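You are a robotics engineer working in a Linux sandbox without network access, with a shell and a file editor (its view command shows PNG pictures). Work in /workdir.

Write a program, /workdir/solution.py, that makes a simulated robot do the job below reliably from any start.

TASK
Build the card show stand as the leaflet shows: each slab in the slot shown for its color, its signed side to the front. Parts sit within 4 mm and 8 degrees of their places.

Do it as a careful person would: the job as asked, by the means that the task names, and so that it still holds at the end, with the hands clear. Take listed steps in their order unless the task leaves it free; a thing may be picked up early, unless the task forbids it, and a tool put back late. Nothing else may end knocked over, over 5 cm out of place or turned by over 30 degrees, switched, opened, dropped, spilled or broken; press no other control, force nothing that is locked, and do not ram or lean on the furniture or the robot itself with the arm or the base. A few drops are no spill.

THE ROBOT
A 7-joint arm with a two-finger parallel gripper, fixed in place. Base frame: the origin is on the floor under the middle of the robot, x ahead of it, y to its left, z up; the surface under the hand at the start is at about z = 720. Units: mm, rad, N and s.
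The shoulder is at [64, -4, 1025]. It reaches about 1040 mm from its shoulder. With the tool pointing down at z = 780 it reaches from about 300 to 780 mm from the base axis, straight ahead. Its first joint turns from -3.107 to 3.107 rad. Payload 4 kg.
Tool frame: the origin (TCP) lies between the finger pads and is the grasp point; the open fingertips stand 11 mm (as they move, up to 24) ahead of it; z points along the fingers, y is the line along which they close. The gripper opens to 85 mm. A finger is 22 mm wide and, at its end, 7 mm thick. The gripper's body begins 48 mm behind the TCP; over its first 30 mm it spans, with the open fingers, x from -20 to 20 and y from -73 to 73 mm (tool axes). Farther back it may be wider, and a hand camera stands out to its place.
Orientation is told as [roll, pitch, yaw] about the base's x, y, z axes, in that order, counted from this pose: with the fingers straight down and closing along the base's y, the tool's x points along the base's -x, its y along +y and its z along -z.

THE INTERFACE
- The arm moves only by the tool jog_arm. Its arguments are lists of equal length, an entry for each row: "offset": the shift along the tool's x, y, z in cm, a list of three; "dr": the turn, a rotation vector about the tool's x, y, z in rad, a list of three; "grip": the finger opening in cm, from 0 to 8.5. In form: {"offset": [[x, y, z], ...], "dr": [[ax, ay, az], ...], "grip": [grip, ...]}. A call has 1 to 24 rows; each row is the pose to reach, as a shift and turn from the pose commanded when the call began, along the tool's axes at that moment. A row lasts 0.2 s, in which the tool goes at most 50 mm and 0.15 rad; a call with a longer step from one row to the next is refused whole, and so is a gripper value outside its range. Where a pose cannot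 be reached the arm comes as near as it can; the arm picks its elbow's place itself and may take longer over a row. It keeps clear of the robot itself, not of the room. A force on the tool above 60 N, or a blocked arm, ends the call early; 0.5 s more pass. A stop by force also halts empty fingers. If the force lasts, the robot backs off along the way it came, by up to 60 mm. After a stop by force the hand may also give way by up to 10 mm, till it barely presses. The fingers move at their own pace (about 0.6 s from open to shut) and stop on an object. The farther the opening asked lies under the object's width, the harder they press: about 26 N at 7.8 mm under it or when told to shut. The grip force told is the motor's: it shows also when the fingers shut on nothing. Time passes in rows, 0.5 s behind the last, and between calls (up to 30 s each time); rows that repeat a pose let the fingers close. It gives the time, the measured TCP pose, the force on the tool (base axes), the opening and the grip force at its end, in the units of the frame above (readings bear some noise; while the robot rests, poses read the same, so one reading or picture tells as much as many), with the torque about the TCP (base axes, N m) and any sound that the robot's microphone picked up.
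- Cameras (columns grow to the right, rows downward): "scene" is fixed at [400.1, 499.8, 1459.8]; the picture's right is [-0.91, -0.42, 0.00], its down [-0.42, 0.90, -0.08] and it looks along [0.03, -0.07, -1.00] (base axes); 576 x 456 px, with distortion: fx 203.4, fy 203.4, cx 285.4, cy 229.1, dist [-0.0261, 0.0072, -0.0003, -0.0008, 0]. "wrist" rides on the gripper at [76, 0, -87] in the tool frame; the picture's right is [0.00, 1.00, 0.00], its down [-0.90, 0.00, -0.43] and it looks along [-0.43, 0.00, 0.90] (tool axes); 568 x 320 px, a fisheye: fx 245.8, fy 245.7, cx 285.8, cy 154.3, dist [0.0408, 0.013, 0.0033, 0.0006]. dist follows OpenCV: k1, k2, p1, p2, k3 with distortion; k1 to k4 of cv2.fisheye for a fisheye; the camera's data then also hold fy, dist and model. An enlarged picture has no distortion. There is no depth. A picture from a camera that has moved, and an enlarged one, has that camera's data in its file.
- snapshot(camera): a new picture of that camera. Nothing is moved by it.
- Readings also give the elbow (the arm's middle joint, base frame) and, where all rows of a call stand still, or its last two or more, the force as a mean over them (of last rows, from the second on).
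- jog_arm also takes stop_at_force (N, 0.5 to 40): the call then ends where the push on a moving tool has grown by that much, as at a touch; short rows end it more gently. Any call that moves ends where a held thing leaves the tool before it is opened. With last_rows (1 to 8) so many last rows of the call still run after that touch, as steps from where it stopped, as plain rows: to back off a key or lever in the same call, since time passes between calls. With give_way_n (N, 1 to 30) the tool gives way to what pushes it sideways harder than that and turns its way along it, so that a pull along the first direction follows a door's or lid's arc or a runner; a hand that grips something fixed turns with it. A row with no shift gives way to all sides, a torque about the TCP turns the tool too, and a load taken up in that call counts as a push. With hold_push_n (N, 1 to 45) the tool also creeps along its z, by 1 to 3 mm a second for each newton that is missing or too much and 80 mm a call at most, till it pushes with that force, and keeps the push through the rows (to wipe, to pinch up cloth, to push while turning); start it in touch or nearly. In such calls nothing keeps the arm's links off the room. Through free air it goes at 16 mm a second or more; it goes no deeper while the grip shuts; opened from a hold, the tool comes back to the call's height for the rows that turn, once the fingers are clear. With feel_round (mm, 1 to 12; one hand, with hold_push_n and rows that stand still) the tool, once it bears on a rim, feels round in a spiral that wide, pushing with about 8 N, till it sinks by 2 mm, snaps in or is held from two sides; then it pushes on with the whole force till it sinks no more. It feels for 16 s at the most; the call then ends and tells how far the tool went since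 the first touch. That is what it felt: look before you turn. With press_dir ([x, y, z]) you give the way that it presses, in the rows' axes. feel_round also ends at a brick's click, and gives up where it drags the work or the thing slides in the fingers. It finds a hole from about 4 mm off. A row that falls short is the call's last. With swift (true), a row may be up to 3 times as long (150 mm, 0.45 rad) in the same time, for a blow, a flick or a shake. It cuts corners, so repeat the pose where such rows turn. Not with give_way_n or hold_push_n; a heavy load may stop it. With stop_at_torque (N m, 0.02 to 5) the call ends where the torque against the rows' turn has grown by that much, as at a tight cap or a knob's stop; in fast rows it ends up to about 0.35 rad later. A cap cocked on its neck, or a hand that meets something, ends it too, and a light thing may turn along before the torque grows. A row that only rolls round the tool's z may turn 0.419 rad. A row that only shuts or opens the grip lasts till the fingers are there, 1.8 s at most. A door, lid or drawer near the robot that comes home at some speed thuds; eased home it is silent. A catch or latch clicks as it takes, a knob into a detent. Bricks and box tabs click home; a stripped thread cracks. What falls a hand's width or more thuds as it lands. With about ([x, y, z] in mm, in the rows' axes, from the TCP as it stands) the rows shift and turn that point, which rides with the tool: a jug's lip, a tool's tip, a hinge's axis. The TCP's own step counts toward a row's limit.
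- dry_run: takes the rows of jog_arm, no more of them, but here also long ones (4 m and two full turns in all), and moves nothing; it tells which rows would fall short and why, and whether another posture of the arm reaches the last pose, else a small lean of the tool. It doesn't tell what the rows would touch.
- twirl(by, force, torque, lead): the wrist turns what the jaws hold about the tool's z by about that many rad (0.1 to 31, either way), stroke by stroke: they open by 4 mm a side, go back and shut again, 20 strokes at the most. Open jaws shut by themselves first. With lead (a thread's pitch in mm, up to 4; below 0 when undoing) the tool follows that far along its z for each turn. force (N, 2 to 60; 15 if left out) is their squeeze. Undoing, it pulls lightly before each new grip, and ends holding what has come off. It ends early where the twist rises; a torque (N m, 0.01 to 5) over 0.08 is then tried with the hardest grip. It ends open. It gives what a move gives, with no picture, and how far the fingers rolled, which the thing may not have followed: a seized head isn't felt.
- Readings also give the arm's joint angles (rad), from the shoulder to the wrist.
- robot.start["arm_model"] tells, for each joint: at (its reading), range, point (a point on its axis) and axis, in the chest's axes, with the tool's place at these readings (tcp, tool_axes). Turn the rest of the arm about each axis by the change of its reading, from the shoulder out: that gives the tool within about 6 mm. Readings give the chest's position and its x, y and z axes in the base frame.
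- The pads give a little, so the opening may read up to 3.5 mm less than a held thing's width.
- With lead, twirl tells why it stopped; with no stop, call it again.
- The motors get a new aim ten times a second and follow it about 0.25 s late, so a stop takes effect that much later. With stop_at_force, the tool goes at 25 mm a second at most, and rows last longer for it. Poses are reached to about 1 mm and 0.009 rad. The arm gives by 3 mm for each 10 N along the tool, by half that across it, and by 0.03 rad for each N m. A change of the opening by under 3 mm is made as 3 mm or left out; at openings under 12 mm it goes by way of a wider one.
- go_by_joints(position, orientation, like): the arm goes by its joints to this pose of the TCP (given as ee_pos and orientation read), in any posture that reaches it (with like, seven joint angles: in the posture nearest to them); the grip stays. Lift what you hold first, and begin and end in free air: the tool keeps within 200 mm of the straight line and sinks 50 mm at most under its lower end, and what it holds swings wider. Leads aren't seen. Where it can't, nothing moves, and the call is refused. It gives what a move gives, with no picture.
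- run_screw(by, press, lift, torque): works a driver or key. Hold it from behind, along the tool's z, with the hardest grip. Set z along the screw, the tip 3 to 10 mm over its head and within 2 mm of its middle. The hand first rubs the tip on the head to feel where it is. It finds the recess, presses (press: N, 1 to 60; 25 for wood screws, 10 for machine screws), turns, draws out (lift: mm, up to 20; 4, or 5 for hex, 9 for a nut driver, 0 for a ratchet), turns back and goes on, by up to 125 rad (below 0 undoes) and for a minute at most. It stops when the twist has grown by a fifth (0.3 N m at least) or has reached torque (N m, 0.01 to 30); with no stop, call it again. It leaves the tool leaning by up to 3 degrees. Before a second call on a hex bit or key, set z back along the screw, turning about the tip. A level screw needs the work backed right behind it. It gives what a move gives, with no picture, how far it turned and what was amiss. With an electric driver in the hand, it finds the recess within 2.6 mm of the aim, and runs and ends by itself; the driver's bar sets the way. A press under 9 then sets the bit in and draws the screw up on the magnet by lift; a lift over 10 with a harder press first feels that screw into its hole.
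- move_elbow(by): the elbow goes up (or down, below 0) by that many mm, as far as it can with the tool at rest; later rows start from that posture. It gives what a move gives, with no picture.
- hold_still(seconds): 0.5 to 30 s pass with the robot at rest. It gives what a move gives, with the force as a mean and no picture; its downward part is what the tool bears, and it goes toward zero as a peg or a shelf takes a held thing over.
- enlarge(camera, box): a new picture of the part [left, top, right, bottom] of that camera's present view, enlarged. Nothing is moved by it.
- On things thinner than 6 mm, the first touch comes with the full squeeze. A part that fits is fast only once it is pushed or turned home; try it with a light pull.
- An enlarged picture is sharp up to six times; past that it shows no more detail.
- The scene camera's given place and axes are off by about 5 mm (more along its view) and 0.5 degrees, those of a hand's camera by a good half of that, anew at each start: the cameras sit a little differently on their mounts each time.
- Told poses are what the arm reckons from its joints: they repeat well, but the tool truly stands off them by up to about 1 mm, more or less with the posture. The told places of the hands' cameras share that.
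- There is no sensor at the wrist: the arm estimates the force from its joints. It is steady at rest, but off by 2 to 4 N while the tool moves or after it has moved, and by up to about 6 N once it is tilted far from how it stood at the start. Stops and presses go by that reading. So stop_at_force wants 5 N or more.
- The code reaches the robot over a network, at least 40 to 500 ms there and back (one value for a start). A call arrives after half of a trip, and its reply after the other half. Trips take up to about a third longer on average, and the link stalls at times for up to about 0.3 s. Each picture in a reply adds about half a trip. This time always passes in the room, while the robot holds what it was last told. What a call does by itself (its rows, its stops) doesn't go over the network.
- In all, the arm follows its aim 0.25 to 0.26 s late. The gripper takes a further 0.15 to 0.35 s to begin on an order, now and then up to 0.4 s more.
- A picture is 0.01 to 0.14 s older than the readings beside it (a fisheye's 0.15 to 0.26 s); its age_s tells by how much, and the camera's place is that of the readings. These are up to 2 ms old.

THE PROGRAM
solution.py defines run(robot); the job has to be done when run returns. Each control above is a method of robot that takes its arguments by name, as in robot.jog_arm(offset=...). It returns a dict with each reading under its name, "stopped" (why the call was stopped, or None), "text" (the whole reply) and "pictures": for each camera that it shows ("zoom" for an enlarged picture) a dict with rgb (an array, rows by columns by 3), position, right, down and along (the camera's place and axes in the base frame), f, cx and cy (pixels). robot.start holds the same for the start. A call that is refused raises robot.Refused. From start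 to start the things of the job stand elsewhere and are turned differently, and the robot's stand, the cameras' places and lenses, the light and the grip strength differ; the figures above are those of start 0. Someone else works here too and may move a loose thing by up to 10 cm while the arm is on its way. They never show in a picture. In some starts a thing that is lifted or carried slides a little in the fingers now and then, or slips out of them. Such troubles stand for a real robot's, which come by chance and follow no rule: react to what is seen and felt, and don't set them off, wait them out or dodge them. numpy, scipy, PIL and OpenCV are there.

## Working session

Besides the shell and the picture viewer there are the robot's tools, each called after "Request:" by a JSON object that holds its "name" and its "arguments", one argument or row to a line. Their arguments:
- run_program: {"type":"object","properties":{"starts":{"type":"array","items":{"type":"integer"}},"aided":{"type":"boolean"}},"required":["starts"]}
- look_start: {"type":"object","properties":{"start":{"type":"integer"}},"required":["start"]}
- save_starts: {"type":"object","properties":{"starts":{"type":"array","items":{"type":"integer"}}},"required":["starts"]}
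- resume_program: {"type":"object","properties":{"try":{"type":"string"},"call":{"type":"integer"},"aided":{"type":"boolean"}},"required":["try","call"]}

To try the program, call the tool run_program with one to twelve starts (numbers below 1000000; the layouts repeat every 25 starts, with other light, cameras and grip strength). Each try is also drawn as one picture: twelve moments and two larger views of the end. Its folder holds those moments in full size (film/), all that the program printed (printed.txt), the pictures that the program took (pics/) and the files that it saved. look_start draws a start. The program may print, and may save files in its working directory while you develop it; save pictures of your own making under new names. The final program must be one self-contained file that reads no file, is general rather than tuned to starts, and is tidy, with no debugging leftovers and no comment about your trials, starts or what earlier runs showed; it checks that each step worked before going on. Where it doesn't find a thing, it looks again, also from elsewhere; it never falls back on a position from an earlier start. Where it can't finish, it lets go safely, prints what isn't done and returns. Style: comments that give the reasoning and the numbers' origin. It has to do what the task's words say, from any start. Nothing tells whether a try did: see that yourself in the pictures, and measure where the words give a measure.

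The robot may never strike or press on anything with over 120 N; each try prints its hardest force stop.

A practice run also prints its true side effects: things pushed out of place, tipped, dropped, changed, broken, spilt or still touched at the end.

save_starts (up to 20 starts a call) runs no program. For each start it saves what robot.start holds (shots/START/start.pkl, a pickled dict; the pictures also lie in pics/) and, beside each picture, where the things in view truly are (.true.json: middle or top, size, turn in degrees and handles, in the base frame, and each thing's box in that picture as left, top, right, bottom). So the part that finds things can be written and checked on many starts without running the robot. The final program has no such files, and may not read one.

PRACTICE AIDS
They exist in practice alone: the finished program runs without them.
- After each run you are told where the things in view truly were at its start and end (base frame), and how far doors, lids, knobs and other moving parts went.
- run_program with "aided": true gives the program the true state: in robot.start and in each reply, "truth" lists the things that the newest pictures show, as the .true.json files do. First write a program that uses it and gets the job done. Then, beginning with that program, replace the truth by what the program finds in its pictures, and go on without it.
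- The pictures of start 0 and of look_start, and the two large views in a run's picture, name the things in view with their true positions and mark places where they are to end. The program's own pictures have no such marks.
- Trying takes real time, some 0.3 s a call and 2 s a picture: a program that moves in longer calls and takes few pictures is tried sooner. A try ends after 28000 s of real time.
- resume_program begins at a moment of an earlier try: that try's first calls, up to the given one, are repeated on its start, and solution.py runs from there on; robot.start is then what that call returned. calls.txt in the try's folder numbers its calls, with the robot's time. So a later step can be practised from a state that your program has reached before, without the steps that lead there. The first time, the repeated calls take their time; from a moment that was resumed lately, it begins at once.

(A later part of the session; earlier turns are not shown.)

```bash
cd /workdir && sed -n 1,300p src/c_vision.py
```

```text
# ----------------------------------------------------------------------------
# Pictures
# ----------------------------------------------------------------------------
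class View:
    """An enlarged picture of the hand camera. mount is the camera's pose in the tool's axes."""

    def __init__(self, picture, mount, tool, width, gain=None):
        self.rgb = picture["rgb"].astype(np.float32)
        self.size = np.array(self.rgb.shape[1::-1])
        self.focal, self.centre = picture["f"], np.array([picture["cx"], picture["cy"]], float)
        self.pose, self.tool = tool @ mount, tool
        # Of the hand, only the palm and the fingers can be in the way.
        self.fingers = hand(width).near((-20, -99, -95), (20, 99, 99)).at(tool)
        self.gain = np.ones(3) if gain is None else gain
        self._tones, self._colours = None, {}

    @property
    def eye(self):
        return self.pose[:3, 3]

    def pixels(self, points, pose=None):
        pose = self.pose if pose is None else pose
        seen = (np.asarray(points, float) - pose[:3, 3]) @ pose[:3, :3]
        return seen[..., :2] / np.maximum(seen[..., 2:], 1e-3) * self.focal + self.centre

    def rays(self, pixels):
        flat = (np.asarray(pixels, float) - self.centre) / self.focal
        return unit(np.c_[flat, np.ones(len(flat))] @ self.pose[:3, :3].T)

    def ranges(self, solid):
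        """For each pixel, how far away this solid is; worked out on every fourth pixel."""
        columns, rows = np.meshgrid(*(np.arange(1.5, size, 4) for size in self.size))
        far = solid.depth(self.eye, self.eye + self.rays(np.c_[columns.ravel(), rows.ravel()]))
        return far.reshape(rows.shape).repeat(4, 0).repeat(4, 1)

    def at_height(self, pixels, z):
        """Where the rays through these pixels meet a level plane; nan if they do not."""
        rays = self.rays(pixels)
        far = (z - self.eye[2]) / np.where(rays[:, 2] < -1e-3, rays[:, 2], np.nan)
        return self.eye + rays * far[:, None]

    def shows(self, pixels, margin=2):
        return np.all((pixels > margin) & (pixels < self.size - 1 - margin), axis=-1)

    def grain(self, point):
        """The size of a pixel at that point, in mm."""
        return (point - self.eye) @ self.pose[:3, 2] / self.focal

    def lookup(self, layer, pixels):
        column = np.clip(np.rint(pixels[..., 0]), 0, self.size[0] - 1).astype(int)
        row = np.clip(np.rint(pixels[..., 1]), 0, self.size[1] - 1).astype(int)
        return layer[row, column]

    @property
    def tones(self):
        """Log brightness and two log colour ratios: edges then look alike in any light.

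        Colour counts more, as shadows change mostly the brightness.
        """
        if self._tones is None:
            r, g, b = np.log(cv2.GaussianBlur(self.rgb, (0, 0), 0.6) + 14).transpose(2, 0, 1)
            self._tones = np.dstack([(r + g + b) / 3, 1.6 * (r - g), (r + g) / 2 - b])
        return self._tones

    def colour(self, name):
        """How much each pixel looks like this colour, from 0 to 1."""
        if name not in self._colours:
            rgb = cv2.GaussianBlur(self.rgb, (0, 0), 0.7) * self.gain.astype(np.float32)
            hue, saturation, value = cv2.split(cv2.cvtColor(rgb / 255, cv2.COLOR_RGB2HSV))
            if name == "pale":
                self._colours[name] = np.clip((0.27 - saturation) / 0.08, 0, 1)
                return self._colours[name]
            middle, spread = HUES[name]
            off = np.abs((hue - middle + 180) % 360 - 180) / spread
            # The table's wood has a saturation of 0.4, and hues near it need more to count.
            least = {"orange": 0.52, "yellow": 0.52, "oak": 0.42, "walnut": 0.15}.get(name, 0.17)
            self._colours[name] = (np.clip((1.25 - off) / 0.5, 0, 1)
                                   * np.clip((saturation - least) / 0.12, 0, 1)
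                                   * np.clip((value - 0.06) / 0.06, 0, 1))
        return self._colours[name]

    def balance(self):
        """Channel gains that undo the colour cast, taken from the table's wood."""
        hue, saturation, value = cv2.split(cv2.cvtColor(self.rgb / 255, cv2.COLOR_RGB2HSV))
        wood = ((hue > 25) & (hue < 58) & (saturation > 0.2) & (saturation < 0.6)
                & (value > 0.3) & (value < 0.97))
        if wood.sum() < 500:
            return np.ones(3)
        gain = TABLE_RGB / np.median(self.rgb[wood], axis=0)
        return gain / gain.mean()


# ----------------------------------------------------------------------------
# Laying a model over a picture
# ----------------------------------------------------------------------------
def outline(shape, eyes, chosen=slice(None)):
    """The edges as seen from each eye (given in the part's axes).

    Returns their points, the direction from the part (or from a hole's rim) outward
    across the line of sight, whether they face the eye, and whether they stand against
    what is behind the part rather than between two of its faces.
    """
    point, tangent = shape.point[chosen], shape.tangent[chosen]
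    first, second, rim = shape.first[chosen], shape.second[chosen], shape.rim[chosen]
    sight = unit(eyes[:, None] - point)
    a, b = (sight * first).sum(-1), (sight * second).sum(-1)
    facing = np.where(rim, a > 0.25, (a > 0.02) | (b > 0.02))
    border = rim | (a <= 0.02) | (b <= 0.02)
    corner = np.where(rim[:, None], second, first + second)
    across = unit(np.cross(tangent, sight))
    across *= np.where((across * corner).sum(-1, keepdims=True) < 0, -1, 1)
    # A rounded edge shows where the line of sight grazes it.
    graze = np.where(border[..., None], across, unit(corner))
    return point + shape.radius[chosen, None] * (graze - corner), across, facing, border


def contrast(view, shape, poses, step, chosen, by_colour=0.0, ranges=None):
    """For many poses at once: how strongly the picture changes across the chosen edges.

    The two sides are probed `step` mm off, so a pose that far out still scores. by_colour
    (0 to 1) is how much it counts that the part's own colour ends there. ranges: how far
    away the things are that may hide it.
    """
    rim, firm, scores = shape.rim[chosen], ~shape.faint[chosen], []
    for batch in np.array_split(poses, 1 + len(poses) * len(chosen) // 200000):
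        turns, places = batch[:, :3, :3], batch[:, :3, 3]
        eyes = np.einsum("kji,kj->ki", turns, view.eye - places)
        point, across, facing, border = outline(shape, eyes, chosen)
        point = point @ turns.transpose(0, 2, 1) + places[:, None]
        across = across @ turns.transpose(0, 2, 1)
        reach = np.maximum(step, 1.2 * view.grain(point))[..., None]
        inner = view.pixels(point - across * np.minimum(reach, 3.0 if shape.kind == "slab" else 99))
        outer = view.pixels(point + across * reach)
        change = view.lookup(view.tones, inner) - view.lookup(view.tones, outer)
        change = np.where(rim, change[..., 0], norm(change, axis=-1))
        value = np.clip(change, 0, None) / (np.abs(change) + 0.25)
        if by_colour:
            inside, outside = (view.lookup(view.colour(shape.colour), at) for at in (inner, outer))
            ending = np.where(rim, inside * np.clip(change / 0.5, 0, 1), inside - outside)
            value += by_colour * firm * (ending - value)
        value *= view.shows(outer)
        if ranges is not None:
            value *= view.lookup(ranges, inner) > norm(point - view.eye, axis=-1) - 10
        counted = facing & border
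        scores.append((value * counted).sum(1) / (counted.sum(1) + 1e-6))
    return np.concatenate(scores)


def scatter(pose, pivot, steps):
    """The pose moved by each row of steps: a shift and a turn in the pivot's axes.

    The pivot is a pose in the part's axes.
    """
    moves = np.tile(np.eye(4), (len(steps), 1, 1))
    moves[:, :3, :3] = Rotation.from_rotvec(steps[:, 3:]).as_matrix()
    moves[:, :3, 3] = steps[:, :3]
    return pose @ pivot @ moves @ inv(pivot)


def level(pose, point):
    """A pivot at this point of a part that has the room's axes."""
    return inv(pose) @ frame(put(pose, point))


def visible(view, shape, pose, others):
    """The edge samples that nothing hides: their numbers, points, outward directions, kinds."""
    eye = put(inv(pose), view.eye)
    point, across, facing, border = (a[0] for a in outline(shape, eye[None]))
    chosen = np.flatnonzero(facing & view.shows(view.pixels(put(pose, point)), 4))
    there = put(pose, point[chosen])
    lifted = point[chosen] + 0.5 * unit(eye - point[chosen])
    hidden = (shape.body.hides(eye, lifted) | view.fingers.hides(view.eye, there, 0.8)
              | others.hides(view.eye, put(pose, lifted), 0.2))
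    chosen = chosen[~hidden]
    return chosen, point[chosen], across[chosen], border[chosen]


def climb(view, shape, pose, spread, others=Solid(), pivot=None, by_colour=0.0):
    """The best-scoring pose within the spread (shifts and turns in the pivot's axes)."""
    chosen = visible(view, shape, pose, others)[0]
    chosen = chosen[~shape.faint[chosen]]
    if len(chosen) < 8:
        return pose, 0.0
    chosen = chosen[::1 + len(chosen) // 110]
    pivot = level(pose, shape.point[chosen].mean(0)) if pivot is None else pivot
    spread = np.array(spread, float)
    lever = np.median(norm(shape.point[chosen] - pivot[:3, 3], axis=1))
    size = max(spread[:3].max(), spread[3:].max() * lever)
    dice = np.random.default_rng(0)
    steps = dice.uniform(-1, 1, (1500, 6)) * spread
    steps[0] = 0
    for shrink in (0.22, 0.11, 0.055, 0.03):
        score = contrast(view, shape, scatter(pose, pivot, steps), max(0.4, size * shrink),
                         chosen, by_colour)
        # Among equals, the pose nearest to the expected one wins.
        score -= 0.02 * ((steps / (spread + 1e-9)) ** 2).max(1)
        best = steps[np.argsort(-score)[:12]]
        steps = np.repeat(best, 40, axis=0) + dice.normal(0, 0.7, (480, 6)) * spread * shrink
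        steps[::40] = best
    return scatter(pose, pivot, best[:1])[0], score.max()


class Sighting:
    """The picture's edges near the model's, found to a fraction of a pixel."""

    def __init__(self, view, shape, pose, others, reach):
        self.view = view
        chosen, self.point, across, self.border = visible(view, shape, pose, others)
        self.rim, self.faint, self.clear = shape.rim[chosen], shape.faint[chosen], shape.clear[chosen]
        # The samples of one edge share its errors: together they count as two or three.
        number = shape.edge_number[chosen]
        count = np.bincount(number)[number]
        self.share = 3 / (count + 4)
        there = put(pose, self.point)
        at = view.pixels(there)
        along = unit(view.pixels(put(pose, self.point + shape.tangent[chosen])) - at)
        self.normal = along[:, ::-1] * [1, -1]
        outward = view.pixels(put(pose, self.point + across)) - at
        self.normal *= np.where((outward * self.normal).sum(1, keepdims=True) < 0, -1, 1)
        self.grain = view.grain(there)
        self.found, self.strength = at, np.zeros(len(at))
        if not len(at):
            return
        limit = np.maximum(reach / self.grain, 1.5)[:, None]
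        span = max(np.ceil(limit.max()) + 2, 8)
        offsets = np.arange(-span, span + 0.1, 0.5)
        line = at[:, None] + self.normal[:, None] * offsets[:, None]
        strip = np.stack([line + along[:, None] * k for k in (-1.5, 0, 1.5)])
        profile = np.stack([map_coordinates(view.tones[..., c], [strip[..., 1], strip[..., 0]],
                                            order=1, mode="nearest").mean(0) for c in range(3)], -1)
        # Log tones pull an edge toward its dark side, so it is located on plain ones.
        plain = np.stack([map_coordinates(view.rgb[..., c], [strip[..., 1], strip[..., 0]],
                                          order=1, mode="nearest").mean(0) for c in range(3)], -1)
        slope = 2 * gaussian_filter1d(profile, 1.4, axis=1, order=1)
        steep = norm(gaussian_filter1d(plain, 1.6, axis=1, order=1), axis=-1)
        strength = np.where(self.rim[:, None], -slope[..., 0], norm(slope, axis=-1))
        peak = (steep >= np.roll(steep, 1, 1)) & (steep > np.roll(steep, -1, 1))
        merit = np.clip(strength, 0, 0.15) * peak * np.clip(1 - 0.7 * (offsets / limit) ** 2, 0, 1)
        merit[np.abs(offsets) > limit] = 0
        rows, top = np.arange(len(at)), np.clip(merit.argmax(1), 1, len(offsets) - 2)
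        left, middle, right = (steep[rows, top + k] for k in (-1, 0, 1))
        fraction = np.clip(0.5 * (left - right) / (left - 2 * middle + right - 1e-9), -1, 1)
        self.found = at + self.normal * (offsets[top] + 0.5 * fraction)[:, None]
        # The picture's grain, as the slope in the calmer stretches of the same line.
        calm = np.percentile(norm(slope, axis=-1), 25, axis=1)
        self.strength = np.where(merit[rows, top] > 0, strength[rows, top] - 1.5 * calm, 0)

    def misses(self, pose, camera=None):
        """From each model edge to the edge found, in mm."""
        at = self.view.pixels(put(pose, self.point), camera)
        return ((self.found - at) * self.normal).sum(1) * self.grain

    def weights(self):
        """One over each miss's scatter. Noise gives slopes of 0.01 a pixel, edges 0.03 to 0.3."""
        scatter_mm = np.hypot(0.3 * self.grain, 0.12) * np.where(self.border, 1, 2.5)
        return np.clip((self.strength - 0.008) / 0.035, 0, 1) / scatter_mm

    def agreement(self, pose, faint_too=False):
        """How much of the model's outline the picture confirms, and of how much."""
        firm = (self.border & ~(self.clear if faint_too else self.faint)) * np.sqrt(self.share)
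        near = np.abs(self.misses(pose)) < np.maximum(0.6, 0.9 * self.grain)
        return firm @ (near & (self.strength > 0.018)), firm.sum()


def solve(misses, seen, prior, start, tolerance):
    """Robust least squares with a Gaussian prior of these widths round zero.

    misses gives the misses of the sightings `seen`; those well over the tolerance (mm)
    are taken for other edges and count less and less.
    """
    weights = np.concatenate([s.weights() for s in seen])
    share = np.concatenate([s.share for s in seen])
    grain = np.concatenate([s.grain for s in seen])
    values, free = start.copy(), np.flatnonzero(prior > 0)
    for ease in (1.0, 0.7, 0.5, 0.4):
        now = misses(values)
        slopes = np.zeros((len(now), len(free)))
        for column, k in enumerate(free):
            nudged = values.copy()
            nudged[k] += prior[k] * 1e-3
            slopes[:, column] = (misses(nudged) - now) / 1e-3
        trust = share * weights ** 2 / (1 + (now / np.maximum(tolerance * ease, grain)) ** 2) ** 2
        normal = slopes.T @ (slopes * trust[:, None]) + np.eye(len(free))
        pull = slopes.T @ (now * trust) + values[free] / prior[free]
        values[free] -= np.linalg.solve(normal, pull) * prior[free]
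    return values


def fit(views, shape, pose, prior, others=Solid(), pivot=None, reach=2.5):
    """Refines a pose that is right to within `reach` mm.

    prior: how far it may be out (shifts and turns in the pivot's axes; 0 is fixed).
    Returns the pose and its mark: the share of its edges that the pictures confirm.
    """
    pivot = level(pose, shape.middle) if pivot is None else pivot
    prior, values = np.array(prior, float), np.zeros(6)

    def moved(step):
```

```bash
cd /workdir && sed -n 301,600p src/c_vision.py
```

```text
        return scatter(pose, pivot, step[None])[0]

    for limit in (reach, min(reach, 1.5), min(reach, 1.0)):
        seen = [Sighting(view, shape, moved(values), others, limit) for view in views]
        if sum((s.weights() > 0).sum() for s in seen) < 8:
            return pose, 0.0
        values = solve(lambda step: np.concatenate([s.misses(moved(step)) for s in seen]),
                       seen, prior, values, limit)
    good, total = np.sum([s.agreement(moved(values)) for s in seen], axis=0)
    return moved(values), good / max(total, 6)


def resting(shift, turn, sag=0.5):
    """A prior for a part that rests on something: it may slide, and turn about the vertical."""
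    return np.array([shift, shift, sag, 0.004 * sag, 0.004 * sag, turn])


# ----------------------------------------------------------------------------
# Finding parts
# ----------------------------------------------------------------------------
def socket(shape, pose):
    """What hides the foot of a post or slab that stands as in the kit."""
    if shape.kind == "post" and upright(pose):
        return Solid([box(15, 15, (-20, -0.3))]).at(pose)
    if shape.kind == "slab" and upright(pose):
        return Solid([box(45, 8, (-2, RACK_DEEP))]).at(pose)
    return Solid()


def candidates(view, shape, others, around, count):
    """Searches a picture for a part that stands as in the kit, at any place and heading."""
    rows, columns = np.nonzero(view.colour(shape.colour) > 0.5)
    standing = frame(Z * shape.stands)
    anchor = put(standing, shape.point[~shape.faint].mean(0))
    spots = view.at_height(np.c_[columns, rows], anchor[2])
    far = norm(spots[:, :2], axis=1)
    spots = spots[(far > 280) & (far < 950)]             # the table within reach
    if around is not None:
        spots = spots[norm(spots[:, :2] - around[:2], axis=1) < 130]
    if len(spots) < 5:
        return []
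    extent = (shape.high - shape.low)[:2]
    cell = {"base": 9.0, "tray": 9.0, "rail": 5.0}.get(shape.kind, 3.5)
    while True:
        cells = np.unique(np.rint(spots[:, :2] / cell), axis=0) * cell
        if len(cells) <= 2500:
            break
        cell *= 1.2
    turn = min(0.2, 2.6 * cell / extent.max())
    headings = np.arange(0, np.pi / 2 if shape.kind == "post" else np.pi, turn)
    poses = np.array([[turned(standing, Z * a, anchor) for a in headings]] * len(cells))
    poses[..., :2, 3] += (cells - anchor[:2])[:, None]
    poses = poses.reshape(-1, 4, 4)
    buried = (shape.kind == "post") & (shape.point[:, 2] < 0.5)
    chosen = np.flatnonzero(~shape.faint & ~shape.rim & ~buried)
    score = contrast(view, shape, poses, 0.8 * cell, chosen[::1 + len(chosen) // 48], 1.0)
    found, places = [], poses[:, :3, :3] @ shape.middle + poses[:, :3, 3]
    for _ in range(2 * count):
        best = score.argmax()
        if score[best] < 0.1:
            break
        flips = (0, np.pi) if shape.kind == "base" else (0,)
        found.append(max((climb(view, shape, turned(poses[best], Z * a, places[best]),
                                resting(1.5 * cell, 1.5 * turn, 0), others, by_colour=1.0)
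                          for a in flips), key=lambda f: f[1]))
        score[norm(places - places[best], axis=1) < max(20, extent.min() * 0.7)] = 0
    return sorted(found, key=lambda f: -f[1])[:count]


def support(view, shape, pose, others):
    """What share of the part's outline the view shows, and how well its colour ends there."""
    chosen, point, across, border = visible(view, shape, pose, others)
    firm = border & ~shape.faint[chosen] & ~shape.rim[chosen]
    _, _, facing, outer = outline(shape, put(inv(pose), view.eye)[None])
    whole = (facing & outer & ~shape.faint & ~shape.rim).sum()
    if firm.sum() < 8:
        return 0.0, 0.0
    inside, outside = (view.lookup(view.colour(shape.colour),
                                   view.pixels(put(pose, point[firm] + off * across[firm])))
                       for off in (-2.5, 4.0))
    return firm.sum() / whole, np.clip(inside - outside, 0, 1).mean()


def confirm(views, shape, pose, others):
    """The pose refined on all views that show the part, and how well they bear it out."""
    rated = [(view, *support(view, shape, pose, others)) for view in views]
    rated = [r for r in rated if r[1] > 0.3]
    if not rated:
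        return pose, 0.0
    pose = fit([r[0] for r in rated], shape, pose, resting(4, 0.08), others, reach=4)[0]
    # Between views the arm's reckoning is out by a millimetre, so each gets that much slack.
    marks = []
    for view, _, _ in rated:
        own, mark = fit([view], shape, pose, resting(1, 0.01), others)
        marks.append(mark * min(1, support(view, shape, own, others)[1] / 0.4))
    # What only one view shows, or only in part, counts less.
    shares = np.array([r[1] for r in rated])
    return pose, shares @ marks / (shares.sum() + 0.4)


def find(views, shape, others, wanted=1, around=None):
    """The poses of the `wanted` best-confirmed parts that stand as in the kit."""
    def middle(pose):
        return put(pose, shape.middle)

    tried, found = [], []
    for view in sorted(views, key=lambda v: -v.colour(shape.colour).sum()):
        for pose, score in candidates(view, shape, others, around, wanted + 2):
            same = any(norm(middle(pose) - middle(p)) < 3 and pose[:3, 0] @ p[:3, 0] > 0.99
                       for p in tried)
            if score > 0.3 and not same:
                tried.append(pose)
                pose, mark = confirm(views, shape, pose, others + socket(shape, pose))
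                if mark > 0.45 and others.distance(middle(pose)[None])[0] > 0:
                    found.append((pose, mark))
        found.sort(key=lambda f: -f[1])
        found = [f for k, f in enumerate(found)
                 if all(norm(middle(f[0]) - middle(g[0])) > 20 for g in found[:k])]
        if len(found) >= wanted and found[wanted - 1][1] > 0.68:
            break
    return [pose for pose, _ in found[:wanted]]


VOXEL = 6.0
FLOOR = Solid([box(3000, 3000, (TABLE - 100, TABLE))])


def stains(views, colour, others, alike, around, span):
    """A grid of points over the table, and how surely each has this colour from all sides.

    `alike` are known things of that colour: in front of them the colour tells little.
    """
    across = np.arange(-span, span, VOXEL)
    grid = np.stack(np.meshgrid(around[0] + across, around[1] + across,
                                np.arange(TABLE + 3, TABLE + 290, VOXEL), indexing="ij"), -1)
    points = grid.reshape(-1, 3)
    hits, telling, seen = np.zeros((3, len(points)))
    for view in views:
        pixels, far = view.pixels(points), view.ranges(others + view.fingers + FLOOR)
        k = np.flatnonzero(view.shows(pixels))
        k = k[view.lookup(far, pixels[k]) > norm(points[k] - view.eye, axis=1)]
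        # Slots, labels and shadows leave gaps of up to 30 mm in a part's colour.
        plain = cv2.medianBlur(view.colour(colour), 5)
        size = int(30 * view.focal / (view.eye[2] - TABLE)) | 1
        filled = cv2.morphologyEx(plain, cv2.MORPH_CLOSE, np.ones((size, size)))
        seen[k] += 1
        hits[k] += view.lookup(filled, pixels[k])
        telling[k] += view.lookup(plain * (view.ranges(alike) > far + 1), pixels[k])
    value = hits / (seen + 0.5) * np.minimum(0.6 + 0.27 * telling, 1) * (hits > 1.3)
    return grid, value.reshape(grid.shape[:3])


def guesses(shape, grid, value, around, dice):
    """Random poses whose bulk fills points of the part's colour. Most lie on a face."""
    points = grid.reshape(-1, 3)
    chance = ((value > 0.4) * value ** 4).ravel() / (1 + (norm((points - around)[:, :2], axis=1) / 150) ** 4)
    if not chance.any():
        return np.zeros((0, 4, 4))
    count = 400000
    faces = {"post": [Y, Y, Y, Z], "rail": [Z, Z, Z, X, 2 * X], "slab": [X, X, Y, 0 * Z]}[shape.kind]
    turns = (Rotation.from_rotvec(Z * dice.uniform(0, 2 * np.pi, (count, 1)))
             * Rotation.from_rotvec(dice.normal(size=(count, 3)) * dice.choice([0, 0, 0.15, 1], (count, 1)))
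             * Rotation.from_rotvec(dice.choice(faces, count) * np.pi / 2)).as_matrix()
    at = points[dice.choice(len(points), count, p=chance / chance.sum())] + dice.uniform(-3, 3, (count, 3))
    inner = np.outer([-0.85, -0.45, 0, 0.45, 0.85], shape.half * (shape.half == shape.half.max()))
    cells = (at[:, None] + inner @ turns.transpose(0, 2, 1) - points[0]) / VOXEL
    fill = map_coordinates(value, cells.transpose(2, 0, 1), order=0).mean(1)
    best = np.argsort(-fill - dice.uniform(0, 0.15, count))[:40000]
    poses = np.tile(np.eye(4), (len(best), 1, 1))
    poses[:, :3, :3], poses[:, :3, 3] = turns[best], at[best] - turns[best] @ shape.core
    return poses


def sinking(shape, poses, others, holes, count=40):
    """How deep each pose reaches into other things or the table, their holes apart."""
    dots = shape.solid.dots()
    corners = np.array(list(itertools.product(*zip(shape.low, shape.high))))
    dots = np.vstack([dots[::1 + len(dots) // count], dots[norm(dots[:, None] - corners, axis=2).argmin(0)]])
    points = (dots @ poses[:, :3, :3].transpose(0, 2, 1) + poses[:, None, :3, 3]).reshape(-1, 3)
    deep = -(others + FLOOR).near(points.min(0), points.max(0)).distance(points)
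    inside = deep > 0
    deep[inside] = np.minimum(deep[inside], holes.distance(points[inside]))
    return np.maximum(deep.reshape(len(poses), -1).max(1), 0)


def hunt(views, shape, others, alike, holes, around, span):
    """Searches several views for a part that may lie in any way. Returns its pose and mark.

    The best of the guesses are varied at random, round after round, in ever smaller steps.
    """
    dice = np.random.default_rng(0)
    poses = guesses(shape, *stains(views, shape.colour, others, alike, around, span), around, dice)
    if not len(poses):
        return None, 0.0
    ranges = [view.ranges(others + view.fingers) for view in views]
    edges, pivot = np.flatnonzero(~shape.clear), frame(shape.core)
    levers = np.array([norm(np.cross(shape.point[edges] - shape.core, axis), axis=1).mean()
                       for axis in (X, Y, Z)])
    flips = [turned(np.eye(4), X * np.pi * k / 2, shape.core)
             for k in ((0, 1, 2, 3) if shape.kind == "rail" else (0, 2))]
    for step, count, kept in ((3.5, 48, 500), (3.0, 70, 300), (2.2, 90, 200), (1.6, 110, 200), (1.2, 110, 100)):
        chosen = dice.choice(edges, min(count, len(edges)), replace=False)
        score = sum(contrast(view, shape, poses, step, chosen, 0.5, far) for view, far in zip(views, ranges))
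        best = np.argsort(-score)[:8 * kept]
        poses = poses[best]
        score = score[best] / (1 + (sinking(shape, poses, others, holes) / (6 * step)) ** 2)
        poses = poses[np.argsort(-score)]
        # No one place and direction may crowd out the others.
        kinds = np.rint(np.c_[(poses[:, :3, :3] @ shape.middle + poses[:, :3, 3]) / 25, poses[:, :3, 2]])
        kinds = np.unique(kinds, axis=0, return_inverse=True)[1].ravel()
        rank = np.tril(kinds[:, None] == kinds).sum(1)
        leaders, poses = poses[rank == 1], poses[rank <= kept // 12][:kept]
        steps = dice.normal(0, step, (20 * len(poses), 6)) / np.r_[1, 1, 1, levers]
        steps *= dice.choice([0.2, 0.5, 1.5], steps.shape) * (np.arange(len(steps)) % 20 > 0)[:, None]
        poses = np.vstack([np.repeat(poses, 20, axis=0) @ scatter(np.eye(4), pivot, steps),
                           *(poses @ flip for flip in flips[1:])])

    def rated(pose):
        pose = fit(views, shape, pose, [2, 2, 2, *(2 / levers)], others, pivot, 2.5)[0]
        good, total = borne_out(views, shape, pose, others)
        # A thing at rest neither reaches into another nor hangs in the air.
        unreal = max(sinking(shape, pose[None], others, holes, 200)[0],
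                     shape.solid.at(pose).gap(others + FLOOR))
        good /= 1 + (unreal / 8) ** 2
        return good - 0.35 * total, pose, good / (total + 15)

    best = max((rated(pose @ flip) for pose in leaders[:5] for flip in flips), key=lambda f: f[0])
    _, pose, mark = max([best] + [rated(best[1] @ flip) for flip in flips], key=lambda f: f[0])
    # Its height is known better from what it rests on than from the pictures.
    lifts = np.linspace(-2.5, 2.5, 21)
    free = sinking(shape, np.array([shifted(pose, Z * lift) for lift in lifts]), others, holes, 200) < 0.1
    return shifted(pose, Z * lifts[free.argmax()] * (free[-1] and not free[0])), mark


def borne_out(views, shape, pose, others, faint_too=True):
    """How much of a part's outline the views confirm, each with a little slack, and of how much."""
    sums = np.zeros(2)
    for view in views:
        own = fit([view], shape, pose, resting(0.6, 0.004), others, reach=1.5)[0]
        sums += Sighting(view, shape, own, others, 1.0).agreement(own, faint_too)
    return sums


def signed_side(view, shape, pose, others):
    """1 if a slab's -y side is the signed one, -1 if the other is, 0 if the view can't tell.

    That side has a white label on the lower half of the cap; the back is plain. The label's
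    place is compared with the band above it, so that glare on the cap does not deceive.
    """
    pose, mark = fit([view], shape, pose, [2, 1, 0.5, 0.02, 0.002, 0.03], others, np.eye(4))
    squareness = unit(view.eye - put(pose, Z * SLAB_HIGH)) @ pose[:3, 1]
    side = int(np.sign(squareness))
    spots = put(pose, list(itertools.product(np.linspace(-26, 26, 14), [3.5 * side],
                                             SLAB_HIGH - CAP + np.array([7, 11, 23]))))
    pixels = view.pixels(spots)
    seen = view.shows(pixels) & ~(others + view.fingers).hides(view.eye, spots, 1.0)
    seen = seen.reshape(-1, 3).all(1)
    if mark < 0.5 or abs(squareness) < 0.35 or seen.sum() < 7:
        return 0
    hues = view.lookup(view.tones, pixels)[:, 1:].reshape(-1, 3, 2)[seen]
    band = np.median(hues[:, 2], axis=0)
    left = np.median(hues[:, :2] @ band) / (band @ band)      # the share of the colour left
    return side if left > 0.72 else -side if left < 0.5 else 0
```

```bash
cd /workdir && cat src/d_motion.py src/e_plan.py
```

```text
# ----------------------------------------------------------------------------
# What the arm can reach, and paths
# ----------------------------------------------------------------------------
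SHOULDER = np.array([60.0, 0.0, 1025.0])      # these four follow from the arm's model
UPPER_ARM, FOREARM, WRIST = 421.0, 314.0, 309.0
REACH, STRETCH = 718.0, 728.0                 # of the wrist: on the way, and where it must be
DOWN = frame(turn=Y * np.pi)                  # the tool at orientation [0, 0, 0]


class Trouble(Exception):
    """A step has not worked out. The part is then looked for and tried anew."""


def tool_at(at, yaw=0.0, tilt=0.0):
    """The tool pointing down with its camera opposite the heading `yaw`.

    The tilt is about the closing line; above 0 the camera looks more steeply down.
    """
    return frame(at, Z * yaw) @ DOWN @ frame(turn=Y * tilt)


def posture(tool):
    """With the elbow up: shoulder to wrist in mm, and the last two joints' angles."""
    way = put(tool, -Z * WRIST) - SHOULDER
    far = norm(way)
    lift = np.arccos(np.clip((UPPER_ARM ** 2 + far ** 2 - FOREARM ** 2) / (2 * UPPER_ARM * far), -1, 1))
    up = unit(Z - unit(way) * unit(way)[2])
    forearm = unit(way - UPPER_ARM * (np.cos(lift) * unit(way) + np.sin(lift) * up))
    hinge = np.cross(forearm, tool[:3, 2]) @ tool[:3, :3]
    return far, np.arccos(forearm @ tool[:3, 2]), wrap(heading(hinge) + np.pi / 2)


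def reachable(tool):
    """The elbow folds to 243 mm; the wrist's joints end at 2.04 and 3.05 rad."""
    far, bend, roll = posture(tool)
    return 270 < far <= STRETCH and bend < 1.97 and abs(roll) < 3.02


def within_reach(tool, tip, reach=REACH):
    """The pose, leaned toward the robot about the tip (tool axes) as far as reach demands."""
    about = put(tool, tip)
    axis = unit(np.cross(about - SHOULDER, put(tool, -Z * WRIST) - SHOULDER))
    low, high = 0.0, 1.0
    if posture(tool)[0] <= reach:
        return tool
    for _ in range(10):
        lean = (low + high) / 2
        far = norm(put(turned(tool, axis * lean, about), -Z * WRIST) - SHOULDER)
        low, high = (lean, high) if far > reach else (low, lean)
    return turned(tool, axis * high, about)


def straight(tool, tip, shift):
    """The way from a pose on which the tip makes this shift, as a function of 0 to 1."""
    reach = max(REACH, posture(tool)[0])
    return lambda share: within_reach(shifted(tool, shift * share), tip, reach)


def column(tool, tip, rise):
    return straight(tool, tip, Z * rise)


def stretch(way, start, end):
    return lambda share: way(start + (end - start) * share)


def swing(a, b, tip, joints):
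    """The way from a to b on an arc round the robot, as a function of 0 to 1.

    The hand turns that way round on which the last joint does not meet its stop.
    """
    def numbers(tool):
        lean = np.cross(-Z, tool[:3, 2])
        lean = unit(lean) * np.arctan2(norm(lean), -tool[2, 2])
        x, y, z = put(tool, tip) - SHOULDER
        yaw = heading(-(frame(turn=-lean) @ tool)[:3, 0])
        return np.array([np.hypot(x, y), np.arctan2(y, x), z, yaw, *lean])

    first, change = numbers(a), numbers(b) - numbers(a)
    # With the wrist bent the other way, the last joint stands half a turn off.
    rolls = np.array([posture(a)[2], posture(b)[2]]) + np.pi * (joints[5] < 0)
    expected = wrap(rolls[1]) - joints[6] - wrap(rolls[0] - joints[6]) + change[1]
    change[3] = expected + wrap(change[3] - expected)
    reach = max(REACH, posture(a)[0], posture(b)[0])

    def way(share):
        radius, bearing, z, yaw, *lean = first + change * share
        at = SHOULDER + [radius * np.cos(bearing), radius * np.sin(bearing), z]
        return within_reach(frame(at, lean) @ tool_at((0, 0, 0), yaw) @ frame(-tip), tip, reach)
    return way


def line(a, b):
    return lambda share: between(a, b, share)


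def stride(a, b, shift, turn):
    """The step from a to b as a multiple of the allowed shift or turn."""
    step = inv(a) @ b
    return max(norm(step[:3, 3]) / shift, norm(turn_of(step)) / turn)


def samples(way, shift=10.0, turn=0.06, eased=False):
    """Poses along a way, no farther apart than this. Eased, they start and end slowly."""
    count = max(1, int(np.ceil(stride(way(0), way(1), shift, turn))))
    while True:
        shares = np.linspace(0, 1, count + 1)
        if eased:
            speed = np.minimum(1, np.minimum(np.arange(count) + 1, count - np.arange(count)) / 2.5)
            shares = np.r_[0, np.cumsum(speed)] / speed.sum()
        poses = [way(share) for share in shares]
        worst = max(stride(p, q, shift, turn) for p, q in zip(poses, poses[1:]))
        if worst <= 1:
            return poses
        if count > 400:
            raise Trouble("no smooth path")
        count = int(count * min(worst, 2)) + 1


def route(start, goal, moving, tip, room, joints):
    """Up, across and down, at the lowest height that passes everything by 25 mm."""
    heights = np.array([put(pose, tip)[2] for pose in (start, goal)])
    height = heights.max()
    margin = 25.0
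    while height < 1300:
        up, down = column(start, tip, height - heights[0]), column(goal, tip, height - heights[1])
        across = swing(up(1), down(1), tip, joints)
        if all(moving.at(pose).gap(room, margin) >= margin for pose in samples(across, 25, 0.15)):
            return [up, across, stretch(down, 1, 0)]
        height += 15
    raise Trouble("no clear path")


# ----------------------------------------------------------------------------
# The arm
# ----------------------------------------------------------------------------
class Arm:
    """Moves the tool. Rows count from the pose last commanded, so that pose is kept here."""

    def __init__(self, robot):
        self.robot = robot
        self.read(robot.start)
        self.aim, self.opening = self.pose, min(self.width, FULL_OPEN)
        camera = robot.start["pictures"]["wrist"]
        axes = np.array([camera["right"], camera["down"], camera["along"]], float).T
        self.mount = inv(self.pose) @ frame(camera["position"], Rotation.from_matrix(axes).as_rotvec())
        self.gain = None

    def read(self, reply):
        turn = Rotation.from_euler("xyz", reply["orientation"]).as_rotvec()
        self.pose = frame(reply["ee_pos"], turn) @ DOWN
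        self.width, self.force = reply["width"], np.array(reply["force"], float)
        self.joints, self.stopped = reply["joint angles"], reply["stopped"]

    def call(self, control, **arguments):
        try:
            return getattr(self.robot, control)(**arguments)
        except self.robot.Refused as refusal:
            raise Trouble(f"{control} was refused ({refusal})") from refusal

    def follow(self, poses, rest=2, **options):
        """Runs through the poses and rests at the last. False if the call was cut short."""
        poses = list(poses) + [poses[-1]] * rest
        # At most 20 rows, so that no call turns by more than half a turn.
        for part in np.array_split(np.array(poses), 1 + (len(poses) - 1) // 20):
            steps = inv(self.aim) @ part
            self.read(self.call("jog_arm", offset=(steps[:, :3, 3] / 10).tolist(),
                                dr=[turn_of(step).tolist() for step in steps],
                                grip=[self.opening / 10] * len(steps), **options))
            turning = max(norm(turn_of(step)) for step in steps) > 0.004
            self.aim = part[-1]
            if self.stopped or stride(self.aim, self.pose, 8.0, 0.04) > 1:
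                self.aim = self.pose if turning else shifted(self.aim, (self.pose - self.aim)[:3, 3])
                if "left the tool" in (self.stopped or ""):
                    raise Trouble("the part slipped out of the fingers")
                return False
        return True

    def go(self, *ways):
        """Follows the ways through free air, at 200 mm/s at most."""
        poses = [pose for way in ways if stride(way(0), way(1), 0.02, 1e-4) > 1
                 for pose in samples(way, 40.0, 0.14, eased=True)[1:]]
        if poses and not self.follow(poses):
            raise Trouble(f"a move was cut short ({self.stopped or 'out of reach'})")

    def feel(self, way, force, step=5.0):
        """Follows a way slowly. False if it met that much force."""
        return self.follow(samples(way, step, 0.03)[1:], rest=1, stop_at_force=force)

    def settle(self, tip, at):
        """Brings the tip (tool axes) onto a point, by shifts alone.

        The wrist's joints stick by up to 0.005 rad, so small turns would not be followed.
        """
        for _ in range(3):
            miss = at - put(self.pose, tip)
            if norm(miss[:2]) < 0.25 and abs(miss[2]) < 0.6:
                break
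            self.follow([shifted(self.aim, miss * 0.9)], rest=1)

    def grip(self, opening):
        self.opening = float(np.clip(opening, 0, FULL_OPEN))
        self.follow([self.aim], rest=1)

    def look(self, points=None, box=None):
        """An enlarged picture from the hand camera: of a box, or of these points."""
        if box is None:
            seen = put(inv(self.pose @ self.mount), points)
            off = np.hypot(seen[:, 0], seen[:, 1])[:, None] + 1e-9
            pixels = seen[:, :2] / off * np.arctan2(off, seen[:, 2:]) * 250 + [286, 154]
            # Beyond this frame an enlargement is stretched too much to be of use.
            pixels = np.clip(pixels, [110, 8], [460, 312])
            low, high = pixels.min(0) - 8, pixels.max(0) + 8
            size = np.clip((high - low).max(), 90, 318)
            low = np.clip((low + high - size) / 2, 0, np.array([567, 319]) - size)
            box = [*low, *(low + size)]
        picture = self.call("enlarge", camera="wrist", box=[int(v) for v in box])["pictures"]["zoom"]
        return View(picture, self.mount, self.pose, self.width, self.gain)


# ----------------------------------------------------------------------------
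# Choosing grasps and ways to put a part in. A grasp is the tool's pose in the
# part's axes. Each choice has a cost, and the least wins.
# ----------------------------------------------------------------------------
LOOK_RISE = 65.0          # from this far above a grasp the fingers are clear of the part
LIFT_OUT = 28.0           # the rack's slots, the deepest, hold 22 mm
HOVER = 10.0              # over a joint's mouth for the last look
STRADDLE = 12.0           # the opening that leaves a slab free but within 1.2 degrees
LEAST_GAP = 3.0           # the hand's model is good to about 2 mm
PAD_HALF, PAD_LONG = 11.0, 37.5


def fingertip(width):
    return Z * linkage(width)[0]


def width_of(shape, grasp):
    """How wide a part is between the fingers."""
    return 2 * shape.half[np.abs(grasp[:3, 1]).argmax()]


def by_faces(shape, grasp):
    return shape.kind == "slab" and width_of(shape, grasp) < STRADDLE


def strain(*tools):
    """A cost for coming near the arm's limits; infinite beyond them, or with the hand near level."""
    if not all(tool[2, 2] < -0.4 and reachable(tool) for tool in tools):
        return np.inf
    far, bend, roll = np.abs([posture(tool) for tool in tools]).T
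    # A nearly straight wrist may flip over.
    over = [(far - 700) / 80, (330 - far) / 100, 2 * (bend - 1.8), 0.5 - bend, 2 * (roll - 2.7)]
    return np.maximum(over, 0).max(1).sum()


def tightest(way, moving, room, enough=8.0, too_little=-np.inf):
    """The least gap along a way between a solid (tool axes) and the room or the table."""
    least = enough
    for pose in samples(way, 12.0, 0.1):
        solid = moving.at(pose)
        least = min(least, solid.gap(room, max(least, 1)), solid.dots()[:, 2].min() - TABLE)
        if least < too_little:
            break
    return least


def squeeze(room, *sweeps):
    """A cost for passing closer than 8 mm on these (way, solid); infinite under LEAST_GAP."""
    least = 8.0
    for way, moving in sweeps:
        least = tightest(way, moving, room, least, LEAST_GAP)
        if least < LEAST_GAP:
            return np.inf
    return 0.08 * (8 - least)


def cheapest(options):
    """Of (rough cost, function that gives a further cost and a result), the best cost and result.

    The further cost takes long to work out, so it is asked for only where it can matter.
    """
    best = (np.inf, None)
    for rough, work_out in sorted(options, key=lambda option: option[0]):
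        if rough >= best[0]:
            break
        cost, result = work_out()
        if rough + cost < best[0]:
            best = (rough + cost, result)
    return best


def standing_grasps(shape):
    """Grasps from above on an upright part. Tilts are for reach and to pass other parts."""
    # How far the fingertips reach down over the part. Deep holds are the safest,
    # shallow ones lift the knuckles over its neighbours.
    overlaps = {"post": {36: 0, 29: 0.1}, "slab": {36: 0, CAP: 0.04, 20: 0.12, 14: 0.35},
                "rail": {18: 0, 15: 0.12, 12: 0.3, 9: 0.5}}[shape.kind]
    top, pads = shape.core[2] + shape.half[2], fingertip(2 * shape.half[1]) - 12 * Z
    yaws = np.arange(0, 4, 1 if shape.kind == "post" else 2) * np.pi / 2
    for (overlap, cost), yaw, tilt in itertools.product(overlaps.items(), yaws, np.arange(-7, 8) / 10):
        # With the camera tilted too steeply over the part, its foot is out of sight.
        yield (cost + abs(tilt) + 1.5 * max(0, tilt - 0.25),
               tool_at(Z * (top - overlap + 12), yaw, tilt) @ frame(-pads))


def fallen_grasps(shape, pose):
    """Grasps all over a part that lies or leans in any way.

    The hand tilts by up to 1 rad, as it has to share the turn that stands the part up.
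    """
    slab = shape.kind == "slab"
    middle, half = (shape.middle, shape.high - shape.middle) if slab else (shape.core, shape.half)
    down = -pose[2, :3]
    pad = np.array(list(itertools.product(np.arange(0.5 - PAD_HALF, PAD_HALF), [0],
                                          np.arange(0.5 - PAD_LONG, 0))))     # square millimetres
    for across, closing in enumerate(np.eye(3)):
        if 2 * half[across] > FULL_OPEN or abs(down[across]) > 0.75:
            continue
        inward = unit(down - closing * down[across])
        sites = itertools.product(*([0] if k == across or h < 16 else
                                    np.linspace(12 - h, h - 12, 3 + 2 * int(h // 45))
                                    for k, h in enumerate(half)))
        for site, side, tilt in itertools.product(sites, (closing, -closing), np.arange(-5, 6) / 5):
            # The pads' lowest corner stays off what the part lies on; by little for a flat slab.
            below = ((half - np.sign(inward) * site) / (np.abs(inward) + 1e-6)).min()
            for sink in {min(below - (0.7 if below < 5 else 2.5), most) for most in (20, 10, 2)}:
                tips = frame(middle + site + inward * (sink - PAD_HALF * abs(np.sin(tilt))))
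                tips[:3, :3] = np.c_[np.cross(side, inward), side, inward]
                tips = tips @ frame(turn=Y * tilt)
                touching = put(tips, pad) - middle
                touching = touching[np.all(np.abs(touching) < half, axis=1)]
                if len(touching) >= 25:
                    # A small patch far from the part's middle lets it swivel.
                    lever = norm(touching.mean(0)) * (3 if shape.kind == "rail" else 1)
                    yield (0.5 * abs(tilt) + (6 + 0.04 * lever) / np.sqrt(len(touching)),
                           tips @ frame(-fingertip(2 * half[across])))


class Placing:
    """A way to put a held part in a seat: turned by `spin` and leaning to the front by `roll`.

    The rows of the stand are 58 mm apart and the hand's knuckles stand out by 62 mm,
    so a part in front of a higher one has to go in leaning.
    """

    def __init__(self, shape, seat, spin, roll, grasp):
        self.shape, self.seat, self.spin, self.roll = shape, seat, spin, roll
        # A leaning part goes in only as far as the play of its joint allows (0.8 mm in a
        # rail's holes, 1.5 mm in a slot). It slides down the rest when it is let go.
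        play = 1.1 if shape.kind == "slab" else 0.8
        self.depth = min(seat.depth, CHAMFER + play / (abs(roll) + 1e-9))
        self.guided, self.last_roll = by_faces(shape, grasp), 0.0
        self.opening = (STRADDLE if self.guided else
                        min(width_of(shape, grasp) + (4 if roll else 14), FULL_OPEN))

    def pose(self, depth):
        """The part's pose when it is this deep in its joint (below 0: over it)."""
        target = self.seat.pose()
        pose = shifted(target, Z * (self.seat.depth - depth))
        about = put(pose, self.shape.tip + Z * max(depth, 0) / 2)
        return turned(pose, target[:3, 0] * self.roll, about) @ self.spin

    def parting(self, grasp):
        """The tool's pose from which it goes straight up after letting go.

        A slab left leaning by over 2.5 degrees would fall against the side of its slot. So
        the parted fingers slide up to its last 7 mm and guide its top over the slot.
        """
        if not self.guided:
            return self.pose(self.depth) @ grasp
        target = self.seat.pose()
        tool, top = target @ self.spin @ grasp, put(target, Z * (SLAB_HIGH - 7))
        tool = shifted(tool, Z * (top - put(tool, fingertip(STRADDLE)))[2])
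        # It rests on the finger toward which it leans, 2.75 mm off their middle.
        tool = shifted(tool, target[:3, 1] * np.clip(45 * self.roll, -1.8, 1.8))
        return turned(tool, target[:3, 0] * self.last_roll, top)


def placings(part, seats, grasp, room):
    """The options for putting a part that is held like this in a seat, for `cheapest`."""
    shape, tip = part.shape, put(inv(grasp), part.shape.tip)

    def work_out(placing, inside, hover):
        opened = hand(placing.opening)
        loaded = hand(width_of(shape, grasp)) + shape.solid.at(inv(grasp))
        # On a plain top the fingertips come nearer to it than to anything else.
        inside = shifted(inside, Z * LEAST_GAP * (not placing.depth))
        cost = squeeze(room, (line(inside, hover), opened))
        if cost == np.inf:
            return cost, None
        best = (np.inf, 0.0)
        for placing.last_roll in (0, 0.09, -0.09, 0.17) if placing.guided else [0]:
            parting = placing.parting(grasp) if placing.guided else inside
            more = abs(placing.last_roll) + strain(parting)
            if more < best[0]:
                more += squeeze(room, (line(inside, parting), opened),
                                (column(parting, fingertip(placing.opening), 110), opened))
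                best = min(best, (more, placing.last_roll))
        placing.last_roll = best[1]
        # A neighbour right under the camera hides the slot.
        hidden = room.hides(put(hover, CAMERA_AT), put(hover, tip[None]) + Z * 5)[0]
        return max(cost, best[0], squeeze(room, (column(hover, tip, 160), loaded))) + 0.4 * hidden, placing

    for seat in seats:
        rolls = [0]
        if seat is part.seat:
            # Only a hold by its faces leaves room for a slab's neighbour and can guide it.
            rolls = {"post": [0], "rail": [0, 0.04, -0.04, 0.14, 0.17, 0.2],
                     "slab": [0, 0.04, -0.04, 0.06, 0.08, -0.08, 0.11] * by_faces(shape, grasp)}[shape.kind]
        for spin in seat.turns:
            for roll in rolls if (seat.pose() @ spin @ grasp)[2, 2] < -0.4 else []:
                placing = Placing(shape, seat, spin, roll, grasp)
                inside, hover = placing.pose(placing.depth) @ grasp, placing.pose(-HOVER) @ grasp
                rough = seat.cost + 3 * abs(roll) + strain(inside, hover)
                if rough < np.inf:
                    yield rough, functools.partial(work_out, placing, inside, hover)


def plain_seats(shape, lyings, tops, room):
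    """Free places on these tops where a part can lie so that it is easy to take again."""
    seats = []
    for lying, yaw in itertools.product(lyings, np.arange(12) * np.pi / 6):
        options = []
        for top, x, y in itertools.product(tops, (-70, 0, 70), (-50, 0, 50)):
            place = frame((x, y, 0), Z * yaw) @ lying @ frame(-shape.middle)
            dots = put(place, shape.solid.dots())
            if np.any(np.abs([x, y]) + 0.35 * np.ptp(dots[:, :2], axis=0) > top.shape.half[:2]):
                continue
            seat = Seat(top, shifted(place, -Z * dots[:, 2].min()), symmetries(shape))
            pose = seat.pose()
            # A post or slab that lies is next taken at a slant from its top end, a rail from above.
            if shape.kind == "rail":
                tool = min((tool_at(put(pose, shape.middle) + Z * 25, heading(pose[:3, 1]) + a)
                            for a in (-np.pi / 2, np.pi / 2)), key=strain)
            else:
                at = put(pose, Z * (shape.high[2] - 30)) + Z * 20
                tool = tool_at(at, heading(pose[:3, 2]), 0.8) @ frame(-Z * 12)
            seat.cost = strain(tool) + norm([x, y]) / 300

            def work_out(seat=seat, pose=pose, tool=tool):
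                free = shape.solid.at(shifted(pose, Z * 12)).gap(room) > 11
                return squeeze(room, (column(tool, Z * 12, 100), hand(FULL_OPEN))) if free else np.inf, seat
            options.append((seat.cost, work_out))
        seats.append(cheapest(options)[1])
    return [seat for seat in seats if seat]


def way_out(part, room):
    """The shifts that free a part, and the least gap as it rises from there.

    A part in a hole comes out along its own axis; one under a rail has to come out sideways.
    """
    pose, solid = part.pose, part.shape.solid
    lifts = [[way * LIFT_OUT] for way in [pose[:3, 2]] * upright(pose) + [Z]]
    slides = [[Z * 6, spin[:3, 0] * far] for far in (40, 80, 120) for spin in spins(12)]
    touching = min(tightest(line(pose, pose), solid, room), 0) - 1.5
    for shifts in lifts + slides:
        stops = [shifted(pose, by) for by in np.cumsum([0 * Z] + shifts, axis=0)]
        if all(tightest(line(a, b), solid, room, 1) > touching for a, b in zip(stops, stops[1:])):
            gap = tightest(line(stops[-1], shifted(stops[-1], Z * 280)), solid, room)
            if gap > -1.5:
                return shifts, gap
    raise Trouble(f"the {part.name} is hemmed in")


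Grip = collections.namedtuple("Grip", "grasp opening approach shifts")


def plan_grip(part, seat_lists, room, failed):
    """The grip that serves best both where the part is and where it goes.

    seat_lists yields lists of seats, the most useful first. Tool poses near those in
    `failed` cost more, so that a new attempt differs from the last.
    """
    shape, pose = part.shape, part.pose
    shifts, gap = way_out(part, room)
    grasps = list(standing_grasps(shape)) if upright(pose) else []

    def pick_up(grasp):
        tool, width, tip = pose @ grasp, width_of(shape, grasp), put(inv(grasp), shape.tip)
        # The fingertips come nearer to what the part lies on than to anything else.
        raised, freed = shifted(tool, Z * LEAST_GAP), shifted(tool, sum(shifts))
        for (more, play), (extra, approach) in itertools.product(
                ((0, 20), (0.3, 8)), ((0, Z * LOOK_RISE), (0.3, -tool[:3, 2] * 90))):
            opening = min(width + play, FULL_OPEN)
            opened, inward = hand(opening), straight(raised, fingertip(opening), approach)
            cost = squeeze(room, (inward, opened), (column(inward(1), fingertip(opening), 65), opened))
            if cost < np.inf and tightest(inward, opened, part.solid(), 1) > 0.5:
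                rising = column(freed, tip, 130)
                cost += squeeze(room, (line(raised, freed), hand(width)), (rising, hand(width)))
                if tightest(rising, shape.solid.at(inv(grasp)), room) < min(gap - 1, LEAST_GAP):
                    break
                return cost + more + extra, Grip(grasp, opening, approach, shifts)
        return np.inf, None

    def work_out(grasp, options):
        key = grasp.tobytes()
        if key not in picks:
            picks[key] = pick_up(grasp)
        cost, grip = picks[key]
        if cost < np.inf:
            cost += cheapest(options)[0] - min(option[0] for option in options)
        return cost, grip

    def choices(grasps, seats):
        for cost, grasp in grasps:
            tool = pose @ grasp
            cost += strain(tool, shifted(tool, sum(shifts)))
            options = list(placings(part, seats, grasp, room)) if cost < np.inf else []
            if options:
                cost += 0.7 * sum(stride(tool, other, 15, 0.3) < 1 for other in failed)
                yield cost + min(option[0] for option in options), functools.partial(work_out, grasp, options)

    picks = {}
    for seats in seat_lists:
        for some in (grasps, fallen_grasps(shape, pose)):
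            grip = cheapest(choices(some, seats))[1]
            if grip:
                return grip
    raise Trouble(f"no grasp on the {part.name} serves")
```

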